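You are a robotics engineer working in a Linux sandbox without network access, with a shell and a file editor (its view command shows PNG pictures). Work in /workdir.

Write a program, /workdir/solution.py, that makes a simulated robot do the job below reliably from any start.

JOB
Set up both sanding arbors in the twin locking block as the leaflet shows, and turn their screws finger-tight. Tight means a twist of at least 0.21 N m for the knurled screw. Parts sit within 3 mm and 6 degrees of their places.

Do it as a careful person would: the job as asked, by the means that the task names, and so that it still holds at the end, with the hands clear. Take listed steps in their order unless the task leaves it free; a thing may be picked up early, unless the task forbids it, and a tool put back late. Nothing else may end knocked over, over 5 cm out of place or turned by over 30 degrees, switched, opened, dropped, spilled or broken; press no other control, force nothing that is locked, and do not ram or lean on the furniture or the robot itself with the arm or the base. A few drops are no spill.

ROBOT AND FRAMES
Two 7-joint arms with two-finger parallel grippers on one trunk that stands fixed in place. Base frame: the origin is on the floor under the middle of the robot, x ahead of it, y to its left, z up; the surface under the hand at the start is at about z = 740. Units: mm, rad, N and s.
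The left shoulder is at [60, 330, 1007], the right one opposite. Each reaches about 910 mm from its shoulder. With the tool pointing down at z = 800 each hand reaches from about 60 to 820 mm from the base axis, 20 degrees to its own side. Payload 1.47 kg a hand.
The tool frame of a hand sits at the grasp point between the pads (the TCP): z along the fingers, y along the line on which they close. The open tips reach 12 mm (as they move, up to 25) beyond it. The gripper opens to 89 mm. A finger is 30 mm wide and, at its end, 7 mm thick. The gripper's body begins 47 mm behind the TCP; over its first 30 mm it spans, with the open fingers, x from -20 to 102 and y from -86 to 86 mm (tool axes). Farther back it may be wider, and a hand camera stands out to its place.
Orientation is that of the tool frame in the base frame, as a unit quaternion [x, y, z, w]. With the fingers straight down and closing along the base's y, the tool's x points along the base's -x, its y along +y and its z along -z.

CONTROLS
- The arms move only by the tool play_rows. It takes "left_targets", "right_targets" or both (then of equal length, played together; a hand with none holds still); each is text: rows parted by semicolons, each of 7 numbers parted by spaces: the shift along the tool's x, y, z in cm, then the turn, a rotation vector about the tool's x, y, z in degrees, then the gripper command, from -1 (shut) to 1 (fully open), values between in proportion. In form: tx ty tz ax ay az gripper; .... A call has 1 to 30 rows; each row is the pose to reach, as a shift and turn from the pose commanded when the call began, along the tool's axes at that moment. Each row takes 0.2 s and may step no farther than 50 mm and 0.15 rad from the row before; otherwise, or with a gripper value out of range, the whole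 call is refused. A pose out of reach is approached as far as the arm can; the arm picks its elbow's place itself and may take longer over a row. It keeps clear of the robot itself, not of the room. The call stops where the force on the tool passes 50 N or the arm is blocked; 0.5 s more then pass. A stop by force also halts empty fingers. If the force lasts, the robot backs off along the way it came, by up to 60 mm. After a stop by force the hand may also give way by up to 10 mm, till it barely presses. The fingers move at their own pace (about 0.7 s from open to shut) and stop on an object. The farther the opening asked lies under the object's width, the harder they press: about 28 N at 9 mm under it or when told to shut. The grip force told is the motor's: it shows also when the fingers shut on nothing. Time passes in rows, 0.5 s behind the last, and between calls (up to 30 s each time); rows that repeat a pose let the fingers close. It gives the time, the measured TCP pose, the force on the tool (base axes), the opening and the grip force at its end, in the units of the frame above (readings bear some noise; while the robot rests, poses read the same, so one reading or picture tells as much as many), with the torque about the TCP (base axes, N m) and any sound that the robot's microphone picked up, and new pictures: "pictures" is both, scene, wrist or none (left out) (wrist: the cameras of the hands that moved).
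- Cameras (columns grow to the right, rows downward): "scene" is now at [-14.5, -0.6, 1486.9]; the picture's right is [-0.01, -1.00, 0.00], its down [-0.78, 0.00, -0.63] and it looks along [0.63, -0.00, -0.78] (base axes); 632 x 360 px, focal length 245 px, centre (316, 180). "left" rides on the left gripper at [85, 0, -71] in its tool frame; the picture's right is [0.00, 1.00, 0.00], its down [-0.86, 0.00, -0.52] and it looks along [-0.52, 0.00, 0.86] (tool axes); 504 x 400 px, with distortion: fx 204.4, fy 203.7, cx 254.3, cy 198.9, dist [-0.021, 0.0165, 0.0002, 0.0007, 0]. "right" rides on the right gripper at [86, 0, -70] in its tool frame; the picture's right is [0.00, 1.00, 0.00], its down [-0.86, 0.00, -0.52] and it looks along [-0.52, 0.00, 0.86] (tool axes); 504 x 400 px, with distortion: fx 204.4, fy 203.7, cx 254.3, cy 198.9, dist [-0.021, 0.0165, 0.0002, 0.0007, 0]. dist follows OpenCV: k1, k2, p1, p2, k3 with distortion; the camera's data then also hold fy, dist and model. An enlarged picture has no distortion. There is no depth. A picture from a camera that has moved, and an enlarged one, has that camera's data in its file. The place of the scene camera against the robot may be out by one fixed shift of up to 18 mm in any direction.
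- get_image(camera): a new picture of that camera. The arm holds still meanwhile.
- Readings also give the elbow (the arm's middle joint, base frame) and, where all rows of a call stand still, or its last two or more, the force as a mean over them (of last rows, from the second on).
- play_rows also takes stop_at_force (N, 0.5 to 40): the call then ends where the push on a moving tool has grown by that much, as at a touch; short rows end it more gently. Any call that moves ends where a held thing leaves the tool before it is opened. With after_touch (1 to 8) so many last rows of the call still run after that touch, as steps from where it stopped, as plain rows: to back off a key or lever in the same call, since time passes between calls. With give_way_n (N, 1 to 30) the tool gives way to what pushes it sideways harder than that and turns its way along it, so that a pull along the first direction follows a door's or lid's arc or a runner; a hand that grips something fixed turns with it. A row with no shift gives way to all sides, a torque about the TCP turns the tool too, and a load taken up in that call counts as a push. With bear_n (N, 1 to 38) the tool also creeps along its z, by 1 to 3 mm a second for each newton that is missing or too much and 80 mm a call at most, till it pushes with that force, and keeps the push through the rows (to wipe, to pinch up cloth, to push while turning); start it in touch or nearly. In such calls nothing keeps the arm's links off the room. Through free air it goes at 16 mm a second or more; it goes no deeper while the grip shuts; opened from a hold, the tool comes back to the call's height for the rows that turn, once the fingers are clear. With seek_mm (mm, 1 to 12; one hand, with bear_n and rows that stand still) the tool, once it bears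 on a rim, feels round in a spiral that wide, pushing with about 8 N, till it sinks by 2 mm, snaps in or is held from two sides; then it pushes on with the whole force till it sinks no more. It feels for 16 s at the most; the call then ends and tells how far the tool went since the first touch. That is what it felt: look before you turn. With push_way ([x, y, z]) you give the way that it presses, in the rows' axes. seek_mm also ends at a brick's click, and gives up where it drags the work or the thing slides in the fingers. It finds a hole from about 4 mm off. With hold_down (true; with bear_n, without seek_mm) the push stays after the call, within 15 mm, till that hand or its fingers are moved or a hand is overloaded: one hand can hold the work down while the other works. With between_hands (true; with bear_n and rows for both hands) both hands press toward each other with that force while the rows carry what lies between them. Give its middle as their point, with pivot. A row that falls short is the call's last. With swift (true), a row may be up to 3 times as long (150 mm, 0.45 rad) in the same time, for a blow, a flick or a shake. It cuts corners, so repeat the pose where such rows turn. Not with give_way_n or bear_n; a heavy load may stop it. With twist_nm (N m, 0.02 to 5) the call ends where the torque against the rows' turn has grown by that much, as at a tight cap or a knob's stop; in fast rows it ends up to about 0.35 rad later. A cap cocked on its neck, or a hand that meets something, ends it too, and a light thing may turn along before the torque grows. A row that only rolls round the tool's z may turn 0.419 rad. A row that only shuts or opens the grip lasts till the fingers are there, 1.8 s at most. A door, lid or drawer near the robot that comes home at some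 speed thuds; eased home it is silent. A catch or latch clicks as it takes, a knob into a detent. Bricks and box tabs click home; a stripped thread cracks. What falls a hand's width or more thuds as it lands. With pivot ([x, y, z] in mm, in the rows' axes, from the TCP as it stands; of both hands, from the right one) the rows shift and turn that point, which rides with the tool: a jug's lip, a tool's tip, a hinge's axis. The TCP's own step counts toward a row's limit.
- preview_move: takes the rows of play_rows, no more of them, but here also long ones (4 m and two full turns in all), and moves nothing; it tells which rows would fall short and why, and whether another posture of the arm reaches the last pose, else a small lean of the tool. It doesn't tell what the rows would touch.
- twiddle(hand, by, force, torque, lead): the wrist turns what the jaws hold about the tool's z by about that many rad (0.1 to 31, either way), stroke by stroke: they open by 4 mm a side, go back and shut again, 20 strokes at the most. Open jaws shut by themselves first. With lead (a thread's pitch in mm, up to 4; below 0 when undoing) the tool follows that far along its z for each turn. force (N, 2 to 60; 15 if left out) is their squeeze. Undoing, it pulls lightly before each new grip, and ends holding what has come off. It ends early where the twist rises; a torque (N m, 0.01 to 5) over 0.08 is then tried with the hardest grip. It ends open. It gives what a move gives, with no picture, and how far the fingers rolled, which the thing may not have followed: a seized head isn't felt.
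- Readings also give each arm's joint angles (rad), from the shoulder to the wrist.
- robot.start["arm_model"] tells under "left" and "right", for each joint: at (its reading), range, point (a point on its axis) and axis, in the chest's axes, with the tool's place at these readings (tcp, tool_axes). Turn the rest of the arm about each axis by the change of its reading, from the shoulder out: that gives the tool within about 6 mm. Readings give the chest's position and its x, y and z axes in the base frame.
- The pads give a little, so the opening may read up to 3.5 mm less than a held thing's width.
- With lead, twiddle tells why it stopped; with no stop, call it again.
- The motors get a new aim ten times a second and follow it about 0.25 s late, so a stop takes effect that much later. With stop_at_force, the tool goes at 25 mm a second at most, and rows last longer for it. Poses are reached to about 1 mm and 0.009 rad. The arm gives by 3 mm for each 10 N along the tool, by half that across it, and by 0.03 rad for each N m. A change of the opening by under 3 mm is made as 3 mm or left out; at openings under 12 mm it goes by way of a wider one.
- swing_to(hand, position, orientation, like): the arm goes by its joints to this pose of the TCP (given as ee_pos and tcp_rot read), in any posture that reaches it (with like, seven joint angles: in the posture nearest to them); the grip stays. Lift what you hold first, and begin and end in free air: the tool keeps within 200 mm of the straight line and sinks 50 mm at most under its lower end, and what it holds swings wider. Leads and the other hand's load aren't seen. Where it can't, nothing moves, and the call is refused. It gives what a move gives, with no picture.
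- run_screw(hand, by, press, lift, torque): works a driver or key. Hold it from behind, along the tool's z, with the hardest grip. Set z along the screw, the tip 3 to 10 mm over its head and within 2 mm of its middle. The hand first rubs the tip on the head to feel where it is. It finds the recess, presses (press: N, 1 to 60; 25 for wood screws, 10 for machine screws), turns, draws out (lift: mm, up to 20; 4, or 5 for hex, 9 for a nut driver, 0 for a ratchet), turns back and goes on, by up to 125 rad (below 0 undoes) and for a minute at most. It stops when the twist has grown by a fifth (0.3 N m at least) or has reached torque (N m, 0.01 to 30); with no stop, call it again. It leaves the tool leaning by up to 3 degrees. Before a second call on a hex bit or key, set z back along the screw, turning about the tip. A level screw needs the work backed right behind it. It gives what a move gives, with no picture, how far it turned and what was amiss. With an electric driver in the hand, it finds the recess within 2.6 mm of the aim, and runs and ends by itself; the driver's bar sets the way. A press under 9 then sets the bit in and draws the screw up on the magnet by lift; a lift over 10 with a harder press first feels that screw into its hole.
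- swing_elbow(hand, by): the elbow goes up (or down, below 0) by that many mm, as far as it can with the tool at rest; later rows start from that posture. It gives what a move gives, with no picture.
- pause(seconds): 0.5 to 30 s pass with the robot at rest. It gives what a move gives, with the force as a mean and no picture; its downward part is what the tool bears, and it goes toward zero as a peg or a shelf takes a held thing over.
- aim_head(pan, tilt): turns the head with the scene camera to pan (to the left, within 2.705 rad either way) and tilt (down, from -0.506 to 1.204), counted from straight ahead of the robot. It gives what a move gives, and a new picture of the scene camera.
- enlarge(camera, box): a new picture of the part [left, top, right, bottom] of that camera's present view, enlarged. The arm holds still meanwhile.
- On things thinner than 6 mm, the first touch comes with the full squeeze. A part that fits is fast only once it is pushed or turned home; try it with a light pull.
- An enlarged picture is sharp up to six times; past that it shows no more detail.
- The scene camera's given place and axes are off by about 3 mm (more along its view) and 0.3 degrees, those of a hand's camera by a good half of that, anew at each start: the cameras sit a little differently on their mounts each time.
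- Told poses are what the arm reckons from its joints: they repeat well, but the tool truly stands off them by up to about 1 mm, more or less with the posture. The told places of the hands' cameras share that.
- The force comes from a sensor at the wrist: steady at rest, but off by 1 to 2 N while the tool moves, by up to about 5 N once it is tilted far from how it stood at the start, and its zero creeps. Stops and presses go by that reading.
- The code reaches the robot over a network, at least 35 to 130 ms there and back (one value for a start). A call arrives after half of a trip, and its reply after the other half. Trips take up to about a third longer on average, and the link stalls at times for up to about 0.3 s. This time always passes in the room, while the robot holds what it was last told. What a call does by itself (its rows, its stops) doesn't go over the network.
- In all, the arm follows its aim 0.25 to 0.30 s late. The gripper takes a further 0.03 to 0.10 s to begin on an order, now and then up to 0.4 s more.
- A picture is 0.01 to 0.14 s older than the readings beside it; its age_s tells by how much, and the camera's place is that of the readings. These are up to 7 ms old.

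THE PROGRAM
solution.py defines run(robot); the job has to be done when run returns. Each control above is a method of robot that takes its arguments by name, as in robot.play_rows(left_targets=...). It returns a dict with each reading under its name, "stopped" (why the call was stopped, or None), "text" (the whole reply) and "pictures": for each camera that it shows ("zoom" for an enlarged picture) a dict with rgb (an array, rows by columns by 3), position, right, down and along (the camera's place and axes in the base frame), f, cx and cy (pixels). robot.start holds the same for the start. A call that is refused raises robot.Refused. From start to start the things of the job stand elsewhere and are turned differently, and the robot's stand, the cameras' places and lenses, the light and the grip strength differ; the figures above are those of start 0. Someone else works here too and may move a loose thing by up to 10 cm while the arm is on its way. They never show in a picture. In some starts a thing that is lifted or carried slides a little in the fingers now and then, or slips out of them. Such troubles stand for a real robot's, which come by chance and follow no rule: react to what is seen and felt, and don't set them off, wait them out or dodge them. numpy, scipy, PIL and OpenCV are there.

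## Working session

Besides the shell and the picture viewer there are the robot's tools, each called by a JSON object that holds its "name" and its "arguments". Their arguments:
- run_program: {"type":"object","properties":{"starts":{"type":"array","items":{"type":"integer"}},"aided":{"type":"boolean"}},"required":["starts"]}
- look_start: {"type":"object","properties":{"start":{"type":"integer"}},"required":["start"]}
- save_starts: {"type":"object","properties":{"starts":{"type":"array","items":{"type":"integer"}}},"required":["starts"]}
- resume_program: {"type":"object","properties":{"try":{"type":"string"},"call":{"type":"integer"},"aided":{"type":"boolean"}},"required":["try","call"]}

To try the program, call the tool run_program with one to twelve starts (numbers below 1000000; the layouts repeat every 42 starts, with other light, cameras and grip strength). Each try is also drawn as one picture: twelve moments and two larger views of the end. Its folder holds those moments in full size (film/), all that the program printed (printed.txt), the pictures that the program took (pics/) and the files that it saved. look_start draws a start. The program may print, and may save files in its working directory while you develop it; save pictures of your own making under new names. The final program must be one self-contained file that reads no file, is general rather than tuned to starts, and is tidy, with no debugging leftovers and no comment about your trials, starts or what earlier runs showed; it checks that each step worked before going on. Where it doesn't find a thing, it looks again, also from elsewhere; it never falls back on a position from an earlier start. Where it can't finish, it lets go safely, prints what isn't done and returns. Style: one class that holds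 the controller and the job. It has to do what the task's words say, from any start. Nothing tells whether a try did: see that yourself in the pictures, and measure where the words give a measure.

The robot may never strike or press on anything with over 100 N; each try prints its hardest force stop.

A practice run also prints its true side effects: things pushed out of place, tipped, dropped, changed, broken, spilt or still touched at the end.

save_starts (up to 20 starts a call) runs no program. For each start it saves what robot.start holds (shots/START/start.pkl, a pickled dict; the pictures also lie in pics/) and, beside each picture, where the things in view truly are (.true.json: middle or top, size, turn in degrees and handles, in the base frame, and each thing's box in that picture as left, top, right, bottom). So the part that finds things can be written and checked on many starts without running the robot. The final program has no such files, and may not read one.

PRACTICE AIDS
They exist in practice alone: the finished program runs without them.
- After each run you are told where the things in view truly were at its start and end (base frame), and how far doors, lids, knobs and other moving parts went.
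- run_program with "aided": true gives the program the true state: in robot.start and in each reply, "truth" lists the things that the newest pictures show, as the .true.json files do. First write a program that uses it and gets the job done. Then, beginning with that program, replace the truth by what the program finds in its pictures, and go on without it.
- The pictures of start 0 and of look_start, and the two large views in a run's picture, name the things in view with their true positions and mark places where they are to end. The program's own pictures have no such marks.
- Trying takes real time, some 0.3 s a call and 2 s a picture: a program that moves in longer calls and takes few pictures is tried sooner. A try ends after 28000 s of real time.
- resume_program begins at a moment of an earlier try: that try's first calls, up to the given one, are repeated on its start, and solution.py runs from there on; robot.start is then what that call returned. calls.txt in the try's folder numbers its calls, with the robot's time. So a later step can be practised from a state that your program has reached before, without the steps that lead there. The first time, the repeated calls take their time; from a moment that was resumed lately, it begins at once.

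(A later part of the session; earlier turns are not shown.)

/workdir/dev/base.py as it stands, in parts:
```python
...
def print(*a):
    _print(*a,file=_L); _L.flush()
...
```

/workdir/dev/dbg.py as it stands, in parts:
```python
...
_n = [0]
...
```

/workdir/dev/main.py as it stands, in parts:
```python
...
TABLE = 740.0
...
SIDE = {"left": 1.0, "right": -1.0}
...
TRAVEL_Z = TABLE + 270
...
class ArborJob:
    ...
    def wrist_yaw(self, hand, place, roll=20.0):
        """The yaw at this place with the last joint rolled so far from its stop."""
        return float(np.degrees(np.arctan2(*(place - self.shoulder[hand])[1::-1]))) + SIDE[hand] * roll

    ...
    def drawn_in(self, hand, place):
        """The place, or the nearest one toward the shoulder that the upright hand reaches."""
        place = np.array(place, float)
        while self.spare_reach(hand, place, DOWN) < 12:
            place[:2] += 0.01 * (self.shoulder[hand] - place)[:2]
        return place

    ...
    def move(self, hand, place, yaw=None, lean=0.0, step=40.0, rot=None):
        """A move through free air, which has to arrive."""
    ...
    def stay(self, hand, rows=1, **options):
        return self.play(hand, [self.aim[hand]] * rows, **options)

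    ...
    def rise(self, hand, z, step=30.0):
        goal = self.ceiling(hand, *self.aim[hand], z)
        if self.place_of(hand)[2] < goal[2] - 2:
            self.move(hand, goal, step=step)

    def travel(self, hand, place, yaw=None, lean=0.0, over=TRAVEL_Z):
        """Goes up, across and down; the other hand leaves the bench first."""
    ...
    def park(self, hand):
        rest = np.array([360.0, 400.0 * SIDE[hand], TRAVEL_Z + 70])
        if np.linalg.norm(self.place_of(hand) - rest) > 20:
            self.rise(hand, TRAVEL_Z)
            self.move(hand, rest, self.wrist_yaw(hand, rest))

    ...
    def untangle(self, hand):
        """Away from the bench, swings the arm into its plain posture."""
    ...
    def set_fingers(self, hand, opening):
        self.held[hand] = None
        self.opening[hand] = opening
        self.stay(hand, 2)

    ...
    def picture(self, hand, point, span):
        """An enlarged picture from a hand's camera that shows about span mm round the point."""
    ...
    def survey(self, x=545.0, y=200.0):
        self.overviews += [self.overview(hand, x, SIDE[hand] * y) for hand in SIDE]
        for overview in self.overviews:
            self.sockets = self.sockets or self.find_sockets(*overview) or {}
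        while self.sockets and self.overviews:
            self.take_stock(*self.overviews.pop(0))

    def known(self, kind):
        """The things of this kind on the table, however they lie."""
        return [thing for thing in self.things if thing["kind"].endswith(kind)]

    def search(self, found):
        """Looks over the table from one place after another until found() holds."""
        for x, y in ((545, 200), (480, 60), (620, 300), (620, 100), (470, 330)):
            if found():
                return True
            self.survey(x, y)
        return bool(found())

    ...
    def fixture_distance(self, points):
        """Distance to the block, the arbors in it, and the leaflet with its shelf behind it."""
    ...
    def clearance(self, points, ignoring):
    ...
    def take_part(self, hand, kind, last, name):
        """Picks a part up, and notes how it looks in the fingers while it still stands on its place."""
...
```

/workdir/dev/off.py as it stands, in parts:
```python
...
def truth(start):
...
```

```bash
cd /workdir; sed -n 880,1225p dev/main.py
```

```text
        self.travel(hand, self.arbor_top(name) + 52 * UP, *self.arbor_stance(hand, name))
        self.stay(hand)

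    def measure_spindle(self, hand, name):
        """Notes where this hand sees the spindle's top, or the hole of the washer on it."""
        capped = "washer" in self.stacks[name]
        top = self.arbor_top(name)
        self.look_down_on(hand, name)
        lift = (self.stack_top_height(name) - top[2]) * UP if capped else np.zeros(3)
        view = self.picture(hand, top + lift, 48)
        fit = self.locate(view, top + lift, 6, PARTS["washer"]["rims"] if capped else SPINDLE_RIMS, least=0.45)
        if fit is None:
            raise Setback(f"the top of arbor {name} is not to be seen")
        self.spindles[hand][name] = fit[0] - lift
        self.log("spindle", hand, name, fit[0])  #DBG

    # -------------------------------------------------------------- loose parts

    def choose(self, name, kind):
        """The hand, and the part of this kind, with which the grasp is easiest."""
        if not self.search(lambda: self.known(kind)):
            raise GiveUp(f"no {kind} is to be seen")
        choices = []
        for hand in SIDE:
            for thing in self.known(kind):
                own_side = SIDE[hand] * self.in_block_frame(thing["top"])[1]
                merit = self.plan_grasp(hand, thing, name)[0] + min(own_side / 30, 1) + min(own_side + 90, 0) / 5
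                merit += 40 * min(thing["score"] - 0.6, 0)
                choices.append((merit, hand, thing))
        return max(choices, key=lambda choice: choice[0])[1:]

    def take_part(self, hand, kind, last, name):
        """Picks a part up, and notes how it looks in the fingers while it still stands on its place."""
        part = PARTS[kind]
        self.rise(hand, TRAVEL_Z)
        self.opening[hand] = 89.0
        self.travel(hand, self.drawn_in(hand, [*last[:2], TRAVEL_Z]))
        self.take_stock(self.picture(hand, last, 290), last, np.array([140.0, 160.0]))
        thing = min(self.known(kind), key=lambda other: np.linalg.norm(other["top"] - last), default=None)
        if thing is None or np.linalg.norm(thing["top"] - last) > 25:
            raise Setback(f"the {kind} is no longer there")
        _, yaw, lean, self.opening[hand] = self.plan_grasp(hand, thing, name)
        self.log("plan", kind, hand, self.plan_grasp(hand, thing, name))  #DBG
        self.failed_grasps.append((hand, yaw, thing["top"]))
        rot = self.attitude(yaw, lean)
        grip = self.grip_place(kind, thing["top"], rot)
        self.move(hand, self.ceiling(hand, grip, rot, TRAVEL_Z - 20), yaw, lean)
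        self.move(hand, grip + 100 * UP, yaw, lean)
        self.descend(hand, grip + 48 * UP, step=8)
        view = self.picture(hand, thing["top"], part["width"] + 25)
        fits = {look: self.locate(view, thing["top"], 9, PARTS[look]["rims"], least=0.2)
                for look in PARTS if look.endswith(kind)}
        kind, fit = max(fits.items(), key=lambda item: item[1][2] if item[1] else 0)
        if fit is None:
            raise Missing(f"the {kind} is no longer there")
        grip = self.grip_place(kind, fit[0], rot)
        self.move(hand, grip + 46 * UP, yaw, lean)
        self.descend(hand, grip)
        self.grasp(hand, part["width"], yaw, lean, soft="drum" in kind)
        self.failed_grasps.pop()
        self.things = [other for other in self.things if other is not thing]
        place, rot = self.pose(hand)
        top = rot.T @ (fit[0] - place) * [1, 0, 1]
        seen, tipped = self.view_held(hand, kind, top)
        self.held[hand].update(kind=kind, seen=seen, bias=(seen - top) * [1, 0, 1], tipped=tipped)

    def turn_over(self, giver, name):
        """Passes an upturned washer to the other hand, which takes it from its closed face; returns that hand."""
        taker, held, part = OTHER[giver], self.held[giver], PARTS["washer"]
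        lean = self.arbor_stance(taker, name)[1]
        rooms = {hand: MEETING + [0, 110 * SIDE[hand], 0] for hand in SIDE}
        self.park(taker)
        self.rise(giver, TRAVEL_Z, step=25)
        self.opening[taker] = part["width"] + 14
        for hand in (giver, taker):
            self.move(hand, rooms[hand], 90 * SIDE[hand])
            self.move(hand, rooms[hand], 90 * SIDE[hand], 90 + (held["lean"] if hand == giver else 0))
        try:
            self.move(giver, MEETING)
            place, rot = self.pose(giver)
            frame = self.attitude(90 * SIDE[taker], 90) @ self.turn("z", -90 * SIDE[taker]) @ DOWN.T
            face = place + rot @ (held["seen"] - held["bias"]) + part["height"] * frame[:, 2]
            grip = face + frame @ self.grip_place("washer", np.zeros(3), self.attitude(0, lean))
            self.move(taker, rooms[taker], rot=frame @ self.attitude(0, lean))
            self.move(taker, grip + 35 * frame[:, 2], step=20)
            self.stay(taker)
            self.glide(taker, grip, step=5, stop_at_force=5)
            self.log("handover miss", self.place_of(taker) - grip)  #DBG
            self.dbg_scene()  #DBG
            if np.linalg.norm(self.place_of(taker) - grip) > 2.5:
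                raise Setback("the hands do not meet")
            self.grasp(taker, part["width"], held["yaw"], lean)
            place, rot = self.pose(taker)
            self.held[taker].update(kind="washer", seen=rot.T @ (face - place) * [1, 0, 1], bias=np.zeros(3), tipped=0.0,
                                    place=held["place"])
            self.set_fingers(giver, part["width"] + 14)
        finally:
            for hand in (giver, taker):
                self.move(hand, rooms[hand], step=20)
            for hand in (giver, taker):
                self.move(hand, rooms[hand], rot=self.attitude(90 * SIDE[hand], 90))
                self.move(hand, rooms[hand], 90 * SIDE[hand])
        return taker

    def view_held(self, hand, kind, expected):
        """The middle of a held part's top in the tool frame, and how far the part has tipped in the fingers."""
        part = PARTS[kind]
        self.stay(hand)
        place, rot = self.pose(hand)
        view = self.picture(hand, place + rot @ expected - part["height"] / 3 * UP, part["width"] + 22)
        fit = self.locate(view, view["tcp"] + view["rot"] @ expected, 6, part["rims"], 2.0, 3.0, least=0.2)
        if fit is None:
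            self.log("NOT SEEN IN HAND")  #DBG
            raise Setback(f"the {kind} sits badly in the fingers")
        top = view["rot"].T @ (fit[0] - view["tcp"])
        tipped = float(np.degrees(np.arcsin(np.cross(UP, fit[1]) @ view["rot"][:, 1])))
        self.log("held", kind, "expected", expected, "seen", top, "tilt", tipped, round(fit[2], 2))  #DBG
        return top, tipped

    def fetch(self, name, kind):
        """Picks up a part for this arbor; returns the hand that has it."""
        hand, thing = self.choose(name, kind)
        for one in (hand, OTHER[hand]) if thing["kind"] == "upturned washer" else (hand,):
            if one not in self.camera_error:
                self.calibrate(one, self.arbor_top("A" if one == "left" else "B"))
            if name not in self.spindles[one] or kind == "screw":
                self.measure_spindle(one, name)
        self.take_part(hand, kind, thing["top"], name)
        if self.held[hand]["kind"] == "upturned washer":
            if name not in self.spindles[OTHER[hand]]:
                self.spindles[OTHER[hand]][name] = self.spindles[hand][name]
            hand = self.turn_over(hand, name)
        return hand

    def line_up(self, hand, name, kind, mouth, length):
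        """Brings the held part's lower end just over the mouth; returns the TCP's height over that end."""
        held = self.held[hand]
        yaw, lean = self.arbor_stance(hand, name, held["lean"])
        self.rise(hand, TRAVEL_Z - 15, step=25)
        self.travel(hand, self.arbor_top(name) + (64 if kind == "screw" else 52) * UP, yaw, lean, over=TRAVEL_Z - 15)
        seen, tipped = self.view_held(hand, kind, held["seen"])
        tipped -= held["tipped"]
        self.log("moved in hand", seen - held["seen"], tipped)  #DBG
        if np.linalg.norm(seen - held["seen"]) < 0.8 and abs(tipped) < 1.5:
            seen, tipped = held["seen"], 0.0
        end = self.attitude(yaw, lean - tipped) @ (seen - held["bias"]) - length * UP
        self.move(hand, mouth - end + 7 * UP, yaw, lean - tipped, step=20)
        return -end[2]

    def slide_on(self, hand, name, kind):
        """Lowers the held part down the spindle; feels for the way in, and turns the part where it binds."""
        spindle, seat = self.spindles[hand][name], self.stack_top_height(name)
        seated = seat + self.line_up(hand, name, kind, spindle, PARTS[kind]["height"])
        entered = max(1.5, ARBOR_SEATED_TOP - 7 - seat)
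        gap = self.lower(hand, seated - 1.5, 7) - 1.5
        self.log("left", gap)  #DBG
        for _ in range(2):
            if gap > entered:
                self.press(hand, 7, seek_mm=3)
                gap = self.place_of(hand)[2] - seated
                self.log("left after seek", gap)  #DBG
        if gap > entered + 1:
            raise Setback(f"the {kind} does not go onto the spindle")
        for twist in (15, 8, 15, 8):
            if gap > 2 and kind != "washer":
                self.swivel(hand, spindle, SIDE[hand] * twist)
                gap = self.lower(hand, seated - 1.5, 8, step=3) - 1.5
                self.log("left after twist", gap)  #DBG

    def press_home(self, hand, name, kind):
        """Sets the finger tips on the newest part, either side of the spindle, and feels that it is down."""
        spindle = self.spindles[hand][name]
        top = self.stack_top_height(name) + PARTS[kind]["height"]
        yaw, lean = self.arbor_stance(hand, name)
        self.opening[hand] = 27.0
        rot, tip = self.attitude(yaw, lean), self.tip_length(27.0)
        tips = np.array([*(tip * rot[:2, 2]), tip * rot[2, 2] - 15 * abs(rot[2, 0])])
        self.travel(hand, spindle + 26 * UP - tips, yaw, lean)
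        self.stay(hand)
        gap = self.lower(hand, top - tips[2] - 5, 5) - 5
        self.log("touch", kind, gap, self.state[hand + "_ft_force"])  #DBG
        for force in (12, 24, 36, 36, 36):
            if gap > 1.8:
                self.press(hand, force)
                gap = self.place_of(hand)[2] + tips[2] - top
                self.log("pressed", force, gap)  #DBG
        self.rise(hand, ARBOR_SEATED_TOP + 52, step=20)
        if gap < -3.5:
            raise Missing(f"the {kind} is not on the spindle")
        if gap > 2.5:
            raise GiveUp(f"the {kind} is stuck on arbor {name}")

    def check_washer(self, hand, name):
        top = np.array([*self.spindles[hand][name][:2], self.stack_top_height(name) + PARTS["washer"]["height"]])
        self.look_down_on(hand, name)
        view = self.picture(hand, top, 60)
        fit = self.locate(view, top, 12, PARTS["washer"]["rims"], least=0.4)
        self.log("washer", fit and fit[0] - top)  #DBG
        if fit is None or np.linalg.norm(fit[0] - top) > 2.0:
            raise Missing("the washer is not on the spindle")

    def put_on(self, name, kind):
        hand = self.fetch(name, kind)
        with suppress(Slipped):
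            self.slide_on(hand, name, kind)
        self.set_fingers(hand, PARTS[kind]["width"] + 12)
        self.rise(hand, ARBOR_SEATED_TOP + 52, step=20)
        if kind == "washer":
            self.check_washer(hand, name)
        else:
            self.press_home(hand, name, kind)
        self.stacks[name].append(kind)

    # ------------------------------------------------------------------- screws

    def start_screw(self, name):
        """Stands a screw in the arbor's threaded hole."""
        hand = self.fetch(name, "screw")
        washer = np.array([*self.spindles[hand][name][:2], self.stack_top_height(name)])
        with suppress(Slipped):
            touching = washer[2] + self.line_up(hand, name, "screw", washer, SCREW_LENGTH)
            depth = 16 - self.lower(hand, touching - 16, 5, step=3)
            self.log("screw depth", depth)  #DBG
            for _ in range(2):
                if depth < 10:
                    self.press(hand, 6, seek_mm=3)
                    depth = touching - self.place_of(hand)[2]
                    self.log("screw depth after seek", depth)  #DBG
            if depth < 8:
                raise Setback("the screw does not go into its hole")
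        self.set_fingers(hand, 42.0)
        self.rise(hand, washer[2] + 70, step=15)

    def screw_yaw(self, hand, name):
        """A yaw from which the wrist can turn a good third of a turn clockwise."""
        return self.wrist_yaw(hand, self.sockets[name], 145 if hand == "left" else 60)

    def find_screw_head(self, hand, name):
        """The middle of the head of the screw in this arbor, or None."""
        top = np.array([*self.sockets[name][:2], self.stack_top_height(name) + self.screw_heights[name]])
        self.rise(hand, top[2] + 45, step=15)
        self.opening[hand] = 44.0
        for yaw in self.screw_yaw(hand, name) + np.array([0.0, -50.0]):
            self.travel(hand, self.drawn_in(hand, top + 45 * UP), yaw, over=top[2] + 45)
            self.stay(hand)
            view = self.picture(hand, top, 55)
            fit = self.locate(view, top, 4, PARTS["screw"]["rims"], z_doubt=4.0, least=0.2)
            self.log("screw top", fit and fit[0] - top + self.screw_heights[name] * UP, fit and self.looks_like(view, fit[0], "screw"))  #DBG
            if fit and self.looks_like(view, fit[0], "screw") > 0.4:
                self.screw_heights[name] = fit[0][2] - self.stack_top_height(name)
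                return fit[0]
        return None

    def firm_up(self, hand, top, yaw):
        """Turns the screw on with the full grip for as far as fingers can; returns the twist it took, in N m."""
        self.grasp(hand, PARTS["screw"]["width"], yaw, 0.0)
        self.held[hand] = None
        twists = []
        while len(twists) < 10 and sum(twist > FIRM_NM for twist in twists) < 2:
            self.swivel(hand, top, -12)
            twists.append(abs(self.state[hand + "_torque"][2]))
            self.log("   firm", twists[-1], self.state[hand + "_grip_width"])  #DBG
        self.swivel(hand, top, 4)
        self.set_fingers(hand, 44.0)
        self.log("FIRM", twists)  #DBG
        return sorted(twists)[-2]

    def fasten(self, name):
        """Starts a screw unless one is there, runs it down and makes it finger-tight."""
        hand = "left" if name == "A" else "right"
        yaw = self.screw_yaw(hand, name)
        if name not in self.screw_heights or self.find_screw_head(hand, name) is None:
            self.start_screw(name)
            self.screw_heights[name] = SCREW_LENGTH - 12
        snug = False
        for _ in range(10):
            top = self.find_screw_head(hand, name)
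            if top is None:
                raise Missing("the screw is not in the arbor")
            grip = self.grip_place("screw", top, DOWN)
            self.move(hand, grip + 25 * UP, yaw)
            self.lower(hand, grip[2], 6)
            if snug and self.firm_up(hand, top, yaw) > TIGHT_NM:
                if self.screw_heights[name] > PARTS["screw"]["height"] + 3.5:
                    raise GiveUp(f"the screw of arbor {name} is tight before its head is down")
                return self.rise(hand, TRAVEL_Z, step=15)
            self.state = self.robot.twiddle(hand=hand, by=31, force=15, torque=0.35, lead=THREAD_PITCH)
            self.aim[hand], self.opening[hand] = self.pose(hand), self.state[hand + "_grip_width"]
            self.dbg_state(hand, self.state.get("fingers rolled"))  #DBG
            self.log("TWIDDLE", self.state.get("fingers rolled"), self.state.get("strokes"), self.state["stopped"])  #DBG
            snug = bool(self.state["stopped"])
        raise Setback("the screw does not get tight")

    # ------------------------------------------------------------------ the job

    def recover(self, setback):
        """Sets down what is still held, and looks over the table again if things may lie elsewhere now."""
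        carrying = [hand for hand in SIDE if self.held[hand]]
        for hand in carrying:
            self.put_back(hand)
        if carrying or isinstance(setback, Missing):
            self.survey()

    def attempt(self, name, kind):
        setback = None
        for _ in range(8):
            try:
                self.recover(setback)
                self.log("=== STEP", name, kind)  #DBG
                for hand in SIDE:
                    if self.is_tangled(hand, 1.5):
                        self.untangle(hand)
                if kind == "arbor":
                    return self.seat_arbor(name)
                return self.fasten(name) if kind == "screw" else self.put_on(name, kind)
            except (Setback, self.robot.Refused) as trouble:
                setback = trouble
                self.log("SETBACK", repr(setback))  #DBG
                self.dbg_scene()  #DBG
        raise GiveUp(f"the {kind} for arbor {name}: {setback}")

    def stand_clear(self):
        for hand in SIDE:
            with suppress(Setback, self.robot.Refused):
                if self.held[hand]:
                    self.put_back(hand)
                self.park(hand)

    def run(self):
        self.to_do = [("B", "arbor"), ("A", "arbor"), *RECIPE, ("A", "screw"), ("B", "screw")]
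        try:
            for hand in SIDE:
                self.untangle(hand)
            if not self.search(lambda: self.sockets):
                raise GiveUp("the locking block is not to be seen")
            while self.to_do:
                self.attempt(*self.to_do[0])
                self.to_do.pop(0)
        except (GiveUp, Setback, self.robot.Refused) as trouble:
            print(f"Stopped: {trouble}. Not done: " + ", ".join(f"{kind} on {name}" for name, kind in self.to_do))
        self.stand_clear()
        self.dbg_scene()  #DBG


def run(robot):
    ArborJob(robot).run()
```

```bash
cd /workdir; cat dev/dbg.py; cat /tmp/p.py; cat /tmp/ed.py; cat dev/build.sh dev/lg.sh dev/pk.sh; cat dev/off.py; grep -h "handover miss\|KIND\|held\|ERR" runs/019_*/log.txt | cut -c1-220 | head -50
```

```text
np.set_printoptions(precision=2, suppress=True, linewidth=250, legacy='1.25')
_L = open('log.txt', 'w')
def _log(self, *a):
    print('[%d]' % self.state.get('clock', 0), *[round(float(x), 2) if isinstance(x, (float, np.floating)) else x for x in a], file=_L); _L.flush()
def _st(self, h, opt):
    r = self.state
    self.log('  .', h[0], r[h + '_ee_pos'], 'yaw %.0f' % self.yaw_of(h), 'F', r[h + '_ft_force'], 'Tz', r[h + '_torque'][2], 'w', r[h + '_grip_width'], r[h + '_gripper_force'], 'j', np.round(r[h + '_joint angles'], 1).tolist(), opt or '', (r['stopped'] or '')[:130], r.get('sound', '') or r.get('heard', ''))
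    for k in r:
        if k not in _keys:
            _keys.add(k); self.log('  . newkey', k, str(r[k])[:80].replace('\n', ' '))
    for l in r['text'].split('\n'):
        if any(w in l for w in ('sound', 'heard', 'thud', 'click', 'crack')): self.log('SOUND', l)
_keys = set()
_n = [0]
def _pic(self, h, t):
    _n[0] += 1; self.log('  . pic', _n[0], h)
def _scene(self):
    c = self.robot.get_image(camera='scene')['pictures']['scene']
    v = np.array([560, 0, 800.]) - c['position']; z = v @ c['along']
    u, w = c['cx'] + c['f'] * (v @ c['right']) / z, c['cy'] + c['f'] * (v @ c['down']) / z
    self.robot.enlarge(camera='scene', box=[int(u - 110), int(w - 62), int(u + 110), int(w + 62)]); _n[0] += 1
ArborJob.log = _log; ArborJob.dbg_state = _st; ArborJob.dbg_pic = _pic; ArborJob.dbg_scene = _scene
import json
class P(ArborJob):
    def note(self, tag, hand, at):
        self.set_fingers(hand, 89.0); self.rise(hand, TRAVEL_Z)
        self.travel(hand, self.drawn_in(hand, [*at[:2], TRAVEL_Z]))
        self.picture(hand, [*at[:2], TABLE], 300)
        t = [x for x in self.robot.get_image(camera=hand)['truth'] if tag in x['name'] and 'stand' not in x['name']]
        self.log('TRUTH', _n[0], json.dumps(t)); return t
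    def close(self, hand, c):
        for roll in (20, 140):
            self.opening[hand] = 50
            self.travel(hand, self.drawn_in(hand, [*c[:2], 860]), self.wrist_yaw(hand, c, roll)); self.stay(hand); self.picture(hand, c, 70)
def run(robot):
    j = P(robot); j.to_do = [("B", "arbor"), ("A", "arbor")]
    for h in SIDE: j.untangle(h)
    j.search(lambda: j.sockets); j.search(lambda: len(j.known('screw')) == 2)
    j.calibrate('left', j.known('arbor')[0]['top'])
    try:
        w = min(j.known('washer'), key=lambda t: t['top'][1])['top']
        j.take_part('left', 'washer', w, 'A'); j.turn_over('left', 'B')
        j.park('left'); j.move('right', np.array([*w[:2], TRAVEL_Z]), j.wrist_yaw('right', w)); j.view_held('right', 'upturned washer', j.held['right']['seen'])
        j.lower('right', 763, 6); j.set_fingers('right', 48); j.rise('right', TRAVEL_Z); j.survey()
        j.take_part('right', 'washer', w, 'A'); j.log('KIND', j.held['right']['kind']); j.turn_over('right', 'A')
        j.park('right'); j.move('left', np.array([*w[:2], TRAVEL_Z]), j.wrist_yaw('left', w)); j.view_held('left', 'washer', j.held['left']['seen'])
        j.lower('left', 763, 6); j.set_fingers('left', 48); j.rise('left', TRAVEL_Z)
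    except Exception as e:
        j.log('ERR', repr(e))
    for k, s in enumerate(j.known('screw')):
        j.take_part('right', 'screw', s['top'], 'B'); j.rise('right', 900 + 50 * k, step=25); j.set_fingers('right', 40)
        t = j.note('screw', 'right', s['top'])
    for x in t:
        c = np.array(x['centre'])
        if c[0] < 660 and abs(c[2] - 764) > 2: j.close('right', c); j.log('CLOSE', _n[0], c)
    j.park('right'); j.dbg_scene()
import re
s=open('/workdir/dev/main.py').read()
def sub(a,b):
    global s
    assert s.count(a)==1,(s.count(a),a)
    s=s.replace(a,b)
def rep(start,end,new):
    global s
    i=s.index(start); j=s.index(end,i)
    s=s[:i]+new+s[j:]
def done(): open('/workdir/dev/main.py','w').write(s)
#!/bin/bash
cd /workdir
if [ "$1" = final ]; then grep -v '#DBG$' dev/main.py > solution.py; else cat dev/main.py dev/dbg.py $1 > solution.py; fi
python3 -m py_compile solution.py
#!/bin/bash
# short log of a run
grep -v '^\[[0-9]*\]   \.' /workdir/runs/$1/log.txt | grep '^\[' | grep -v "\] locate\|\] stock\|\] flats\|\] plan\|\] held\|\] spindle\|\] carry${2:+\\|$2}" | cut -c1-${3:-170}
#!/bin/bash
# pk.sh run scale cols n1 n2 ...: montage of the n-th zoom pictures
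r=$1; sc=$2; c=$3; shift 3
ls /workdir/runs/$r/pics/*zoom.png | sort -V > /tmp/l.txt
python3 /tmp/mont.py /tmp/m.png $c $sc $(for n in "$@"; do sed -n "${n}p" /tmp/l.txt; done)
import sys,pickle,json,glob,os,time
sys.path.insert(0,'/workdir/dev')
from vis import load,save
from main import *
np.set_printoptions(precision=2,suppress=True,linewidth=220,legacy='1.25')
class R:
    Refused=Exception
def job(start,quiet=False):
    r=R(); r.start=pickle.load(open(f'/workdir/shots/{start%42}/start.pkl','rb'))
    ArborJob.log=(lambda s,*a:None) if quiet else (lambda s,*a:print(*a))
    j=ArborJob(r); j.to_do=[("B","arbor"),("A","arbor")]; return j
def table(j,v):
    c=v['rgb'].reshape(-1,3)[::7]; l=np.log(c+5)
    m=(abs(l[:,0]-l[:,1]-.26)<.1)&(abs(l[:,2]-l[:,1]+.24)<.1); j.table_colour[v['hand']]=np.median(c[m],0)
def zooms(run): return sorted(glob.glob(f'/workdir/runs/{run}/pics/*zoom.png'),key=lambda p:int(os.path.basename(p).split('_')[0]))
import re
def hands(run): return {int(m[1]):m[2] for m in re.finditer(r'\. pic (\d+) (\w+)',open(f'/workdir/runs/{run}/log.txt').read())}
def view(j,run,n):
    h=hands(run)[n]; return j.make_view(h,load(zooms(run)[n-1]))
def real_table(j,run):
    for n in (1,2):
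        v=view(j,run,n); x,y=v['tcp'][0]+25,v['tcp'][1]
        patch = j.rings_of_points([x - 40, y, TABLE], np.linspace(10, 110, 40), 120)
        colours, inside = j.sample(v, patch, "rgb"); logs = np.log(colours[inside] + 5)
        brown = (np.abs(logs[:, 0] - logs[:, 1] - 0.26) < 0.16) & (np.abs(logs[:, 2] - logs[:, 1] + 0.24) < 0.16)
        j.table_colour[v['hand']] = np.median(colours[inside][brown if brown.mean() > 0.15 else slice(None)], 0)
def truth(start):
    out={}
    for f in glob.glob(f'/workdir/shots/{start%42}/pics/*.true.json'):
        d=json.load(open(f)); d=d if isinstance(d,list) else d.get('things',d)
        for t in d:
            c=t.get('centre') or t.get('middle')
            if c: out[(t['name'],round(c[0]/5),round(c[1]/5))]=(t['name'],np.array(c))
    return list(out.values())
[73] held washer expected [ 0.37  0.   16.1 ] seen [ 1.7  -0.07 14.88] tilt 0.09 0.98
[102] handover miss [ 0.3   0.42 -0.34]
[130] held upturned washer expected [-0.3 -0.  15.6] seen [ 1.47 -0.54 14.4 ] tilt 0.24 0.83
[180] held upturned washer expected [ 0.61 -0.   16.1 ] seen [ 1.36 -0.56 14.95] tilt 0.02 0.85
[180] KIND upturned washer
[210] handover miss [0.29 0.28 0.09]
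[236] held washer expected [-0.42  0.   16.5 ] seen [ 2.8  -0.08 16.39] tilt -0.07 0.98
[274] held screw expected [-0.11 -0.   11.2 ] seen [ 1.46 -0.56  8.11] tilt 1.11 0.36
[296] held screw expected [ 0.39 -0.   11.1 ] seen [ 0.42 -0.6  10.49] tilt -0.98 0.34
[69] held washer expected [ 0.5  0.  15.7] seen [ 1.25 -0.19 15.34] tilt -0.3 0.8
[96] handover miss [ 0.41  0.32 -0.5 ]
[123] held upturned washer expected [-0.13 -0.   15.6 ] seen [-3.15  0.81 18.28] tilt 1.04 0.78
[172] held upturned washer expected [ 0.41 -0.   15.4 ] seen [-2.68  0.81 19.16] tilt 0.16 0.84
[172] KIND upturned washer
[198] handover miss [ 0.51 -0.21 -0.03]
[226] held washer expected [-0.51 -0.   15.8 ] seen [ 1.17 -0.21 14.19] tilt 0.49 0.81
[263] held screw expected [ 0.04 -0.   10.9 ] seen [-1.93  0.86 13.72] tilt 0.25 0.42
[287] held screw expected [-0.17  0.   10.8 ] seen [-2.94  0.75 14.31] tilt 0.11 0.41
[71] held washer expected [ 0.37  0.   15.8 ] seen [ 1.1  -0.79 14.92] tilt -0.25 0.94
[97] handover miss [ 0.12  0.51 -0.24]
[123] held upturned washer expected [-0.14 -0.   15.71] seen [-1.4  -1.29 17.02] tilt -0.0 0.82
[172] held upturned washer expected [-0.01 -0.   15.4 ] seen [-2.01 -1.25 17.48] tilt -0.17 0.9
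[172] KIND upturned washer
[199] handover miss [-0.45 -0.01 -0.19]
[227] held washer expected [ 0.35  0.   16.4 ] seen [ 3.6  -0.7  14.28] tilt 0.2 0.97
[266] held screw expected [ 0.49 -0.   11.8 ] seen [-1.31 -1.32 14.61] tilt -1.33 0.49
[290] held screw expected [ 0.36 -0.   11.1 ] seen [-0.87 -1.3  12.91] tilt -0.12 0.46
```

View /workdir/start0/pics/000_scene.png

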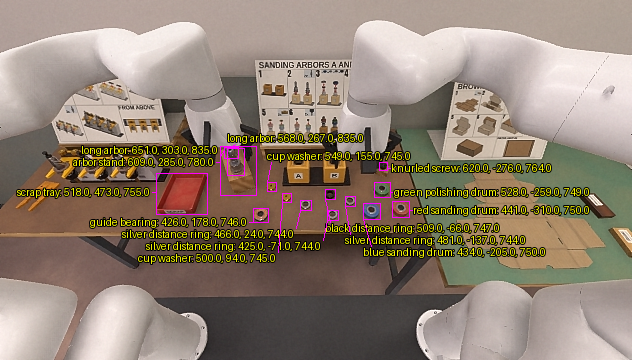

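```bash
cd /workdir; python3 - <<'E'
import sys; sys.path.insert(0,'dev')
from off import *
for s in range(20):
    try:
        t=truth(s)
        print(s,[(n,c[:2].round().tolist()) for n,c in t if 'screw' in n])
    except Exception as e: print(s,e)
E
cat dev/vis.py | head -40; cat dev/probe.py
```

```text
0 [('knurled screw', [644.0, -221.0]), ('knurled screw', [620.0, -276.0])]
1 [('knurled screw', [629.0, -205.0]), ('knurled screw', [605.0, -259.0])]
2 [('knurled screw', [625.0, -253.0]), ('knurled screw', [623.0, -313.0]), ('screw stand', [624.0, -283.0])]
3 [('knurled screw', [642.0, -198.0]), ('knurled screw', [630.0, -257.0]), ('screw stand', [636.0, -227.0])]
4 [('knurled screw', [593.0, -189.0]), ('knurled screw', [593.0, -249.0]), ('screw stand', [593.0, -219.0])]
5 [('knurled screw', [631.0, -266.0]), ('knurled screw', [649.0, -323.0]), ('screw stand', [640.0, -295.0])]
6 [('knurled screw', [614.0, -211.0]), ('knurled screw', [618.0, -271.0]), ('screw stand', [616.0, -241.0])]
7 [('knurled screw', [613.0, -228.0]), ('knurled screw', [631.0, -285.0]), ('screw stand', [622.0, -256.0])]
8 [('knurled screw', [642.0, -198.0]), ('knurled screw', [628.0, -256.0]), ('screw stand', [635.0, -227.0])]
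9 [('knurled screw', [702.0, -276.0]), ('knurled screw', [696.0, -336.0])]
10 [('knurled screw', [636.0, -253.0]), ('knurled screw', [619.0, -311.0])]
11 [('knurled screw', [640.0, -198.0]), ('knurled screw', [674.0, -247.0])]
12 [('knurled screw', [671.0, -286.0]), ('knurled screw', [707.0, -334.0])]
13 [('knurled screw', [610.0, -284.0]), ('knurled screw', [613.0, -343.0]), ('screw stand', [611.0, -314.0])]
14 [('knurled screw', [683.0, -272.0]), ('knurled screw', [659.0, -327.0])]
15 [('knurled screw', [631.0, -249.0]), ('knurled screw', [662.0, -300.0]), ('screw stand', [647.0, -275.0])]
16 [('knurled screw', [621.0, -283.0]), ('knurled screw', [656.0, -332.0]), ('screw stand', [638.0, -308.0])]
17 [('knurled screw', [635.0, -265.0]), ('knurled screw', [671.0, -313.0])]
18 [('knurled screw', [711.0, -278.0]), ('knurled screw', [715.0, -338.0])]
19 [('knurled screw', [665.0, -273.0]), ('knurled screw', [689.0, -329.0])]
import numpy as np, cv2, json
from PIL import Image
np.set_printoptions(precision=2,suppress=True,linewidth=200)
def load(path):
    c=json.load(open(path.replace('.png','.json')))
    c={k:(np.array(v,float) if isinstance(v,list) else v) for k,v in c.items()}
    c['rgb']=np.array(Image.open(path).convert('RGB'))
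    return c
def project(c,P):
    v=np.asarray(P,float)-c['position']
    z=v@c['along']; x=v@c['right']/z; y=v@c['down']/z
    if 'dist' in c:
        k1,k2,p1,p2,k3=c['dist']; r2=x*x+y*y; k=1+r2*(k1+r2*(k2+r2*k3))
        x,y=x*k+2*p1*x*y+p2*(r2+2*x*x), y*k+p1*(r2+2*y*y)+2*p2*x*y
    return np.stack([c['cx']+c['f']*x,c['cy']+c.get('fy',c['f'])*y],-1)
def back(c,u,v,z):
    d=c['along']+c['right']*(u-c['cx'])/c['f']+c['down']*(v-c['cy'])/c.get('fy',c['f'])
    return c['position']+d*(z-c['position'][2])/d[2]
def plane(c,o,ex,ey,w,h,res):
    """image with columns along ex, rows along ey, centred on o"""
    a=(np.arange(int(w/res))-w/res/2)*res; b=(np.arange(int(h/res))-h/res/2)*res
    P=np.array(o,float)+a[None,:,None]*np.array(ex,float)+b[:,None,None]*np.array(ey,float)
    uv=project(c,P).astype(np.float32)
    return cv2.remap(c['rgb'],uv[...,0],uv[...,1],cv2.INTER_CUBIC)
def circ(cen,r,n=100):
    t=np.linspace(0,2*np.pi,n); return np.array(cen,float)+np.stack([r*np.cos(t),r*np.sin(t),0*t],1)
def draw(c,curves,sc=2,col=(0,255,0),img=None):
    im=cv2.resize(c['rgb'],None,fx=sc,fy=sc,interpolation=cv2.INTER_CUBIC) if img is None else img
    for P in curves:
        for u,v in (project(c,P)+.5)*sc-.5: cv2.circle(im,(int(round(u)),int(round(v))),1,col,-1)
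    return im
def save(p,im): Image.fromarray(im).save(p)

class Probe(ArborJob):
    def __init__(self, robot, opening):
        self.robot = robot; self.state = robot.start
        self.aim = {h: self.pose(h) for h in SIDE}
        self.opening = dict(opening); self.held = {h: None for h in SIDE}
        self.roll_zero = {'left': -2.4, 'right': -2.4}
        self.shoulder = {h: np.array([60, 330 * SIDE[h], 1007.]) for h in SIDE}
```

```bash
cd /workdir; cat > /tmp/p.py <<'E'
import json
class P(ArborJob):
    def note(self, tag, hand, at):
        self.set_fingers(hand, 89.0); self.rise(hand, TRAVEL_Z)
        self.travel(hand, self.drawn_in(hand, [*at[:2], TRAVEL_Z]))
        self.picture(hand, [*at[:2], TABLE], 290)
        t = [x for x in self.robot.get_image(camera=hand)['truth'] if tag in x['name'] and 'stand' not in x['name']]
        self.log('TRUTH', _n[0], json.dumps(t)); return t
    def close(self, hand, c):
        for roll in (20, 100, 190):
            self.opening[hand] = 50
            self.travel(hand, self.drawn_in(hand, [*c[:2], 835]), self.wrist_yaw(hand, c, roll), over=900); self.stay(hand); self.picture(hand, c, 70)
def run(robot):
    j = P(robot); j.to_do = [("B", "arbor"), ("A", "arbor")]
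    for h in SIDE: j.untangle(h)
    j.search(lambda: j.sockets); j.search(lambda: len(j.known('screw')) == 2)
    rng = np.random.default_rng(int(robot.start['left_ee_pos'][0] * 10))
    for k, s in enumerate(j.known('screw')):
        try:
            j.take_part('right', 'screw', s['top'], 'B'); j.rise('right', 900, step=25)
            cands = [np.array([x, y, 760.]) for x in range(480, 640, 15) for y in range(-340, -160, 15)]
            at = max(cands, key=lambda c: j.clearance(c[None], None))
            yaw = j.wrist_yaw('right', at, rng.uniform(20, 200))
            j.move('right', np.array([*at[:2], 900]), yaw, 0)
            j.move('right', np.array([*at[:2], rng.uniform(800, 880)]), yaw, rng.uniform(-3, 8)); j.set_fingers('right', 44)
            robot.pause(seconds=3)
            t = j.note('screw', 'right', at)
        except Exception as e:
            j.log('ERR', repr(e))
    j.survey(); j.log('SURVEYED', _n[0])
    for x in t:
        c = np.array(x['centre'])
        if c[0] < 660 and abs(c[2] - 764) > 2 and j.fixture_distance(c[None])[0] > 50: j.close('right', c); j.log('CLOSE', _n[0], c)
    j.park('right'); j.dbg_scene()
E
dev/build.sh /tmp/p.py
```

```text
(no output)
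```

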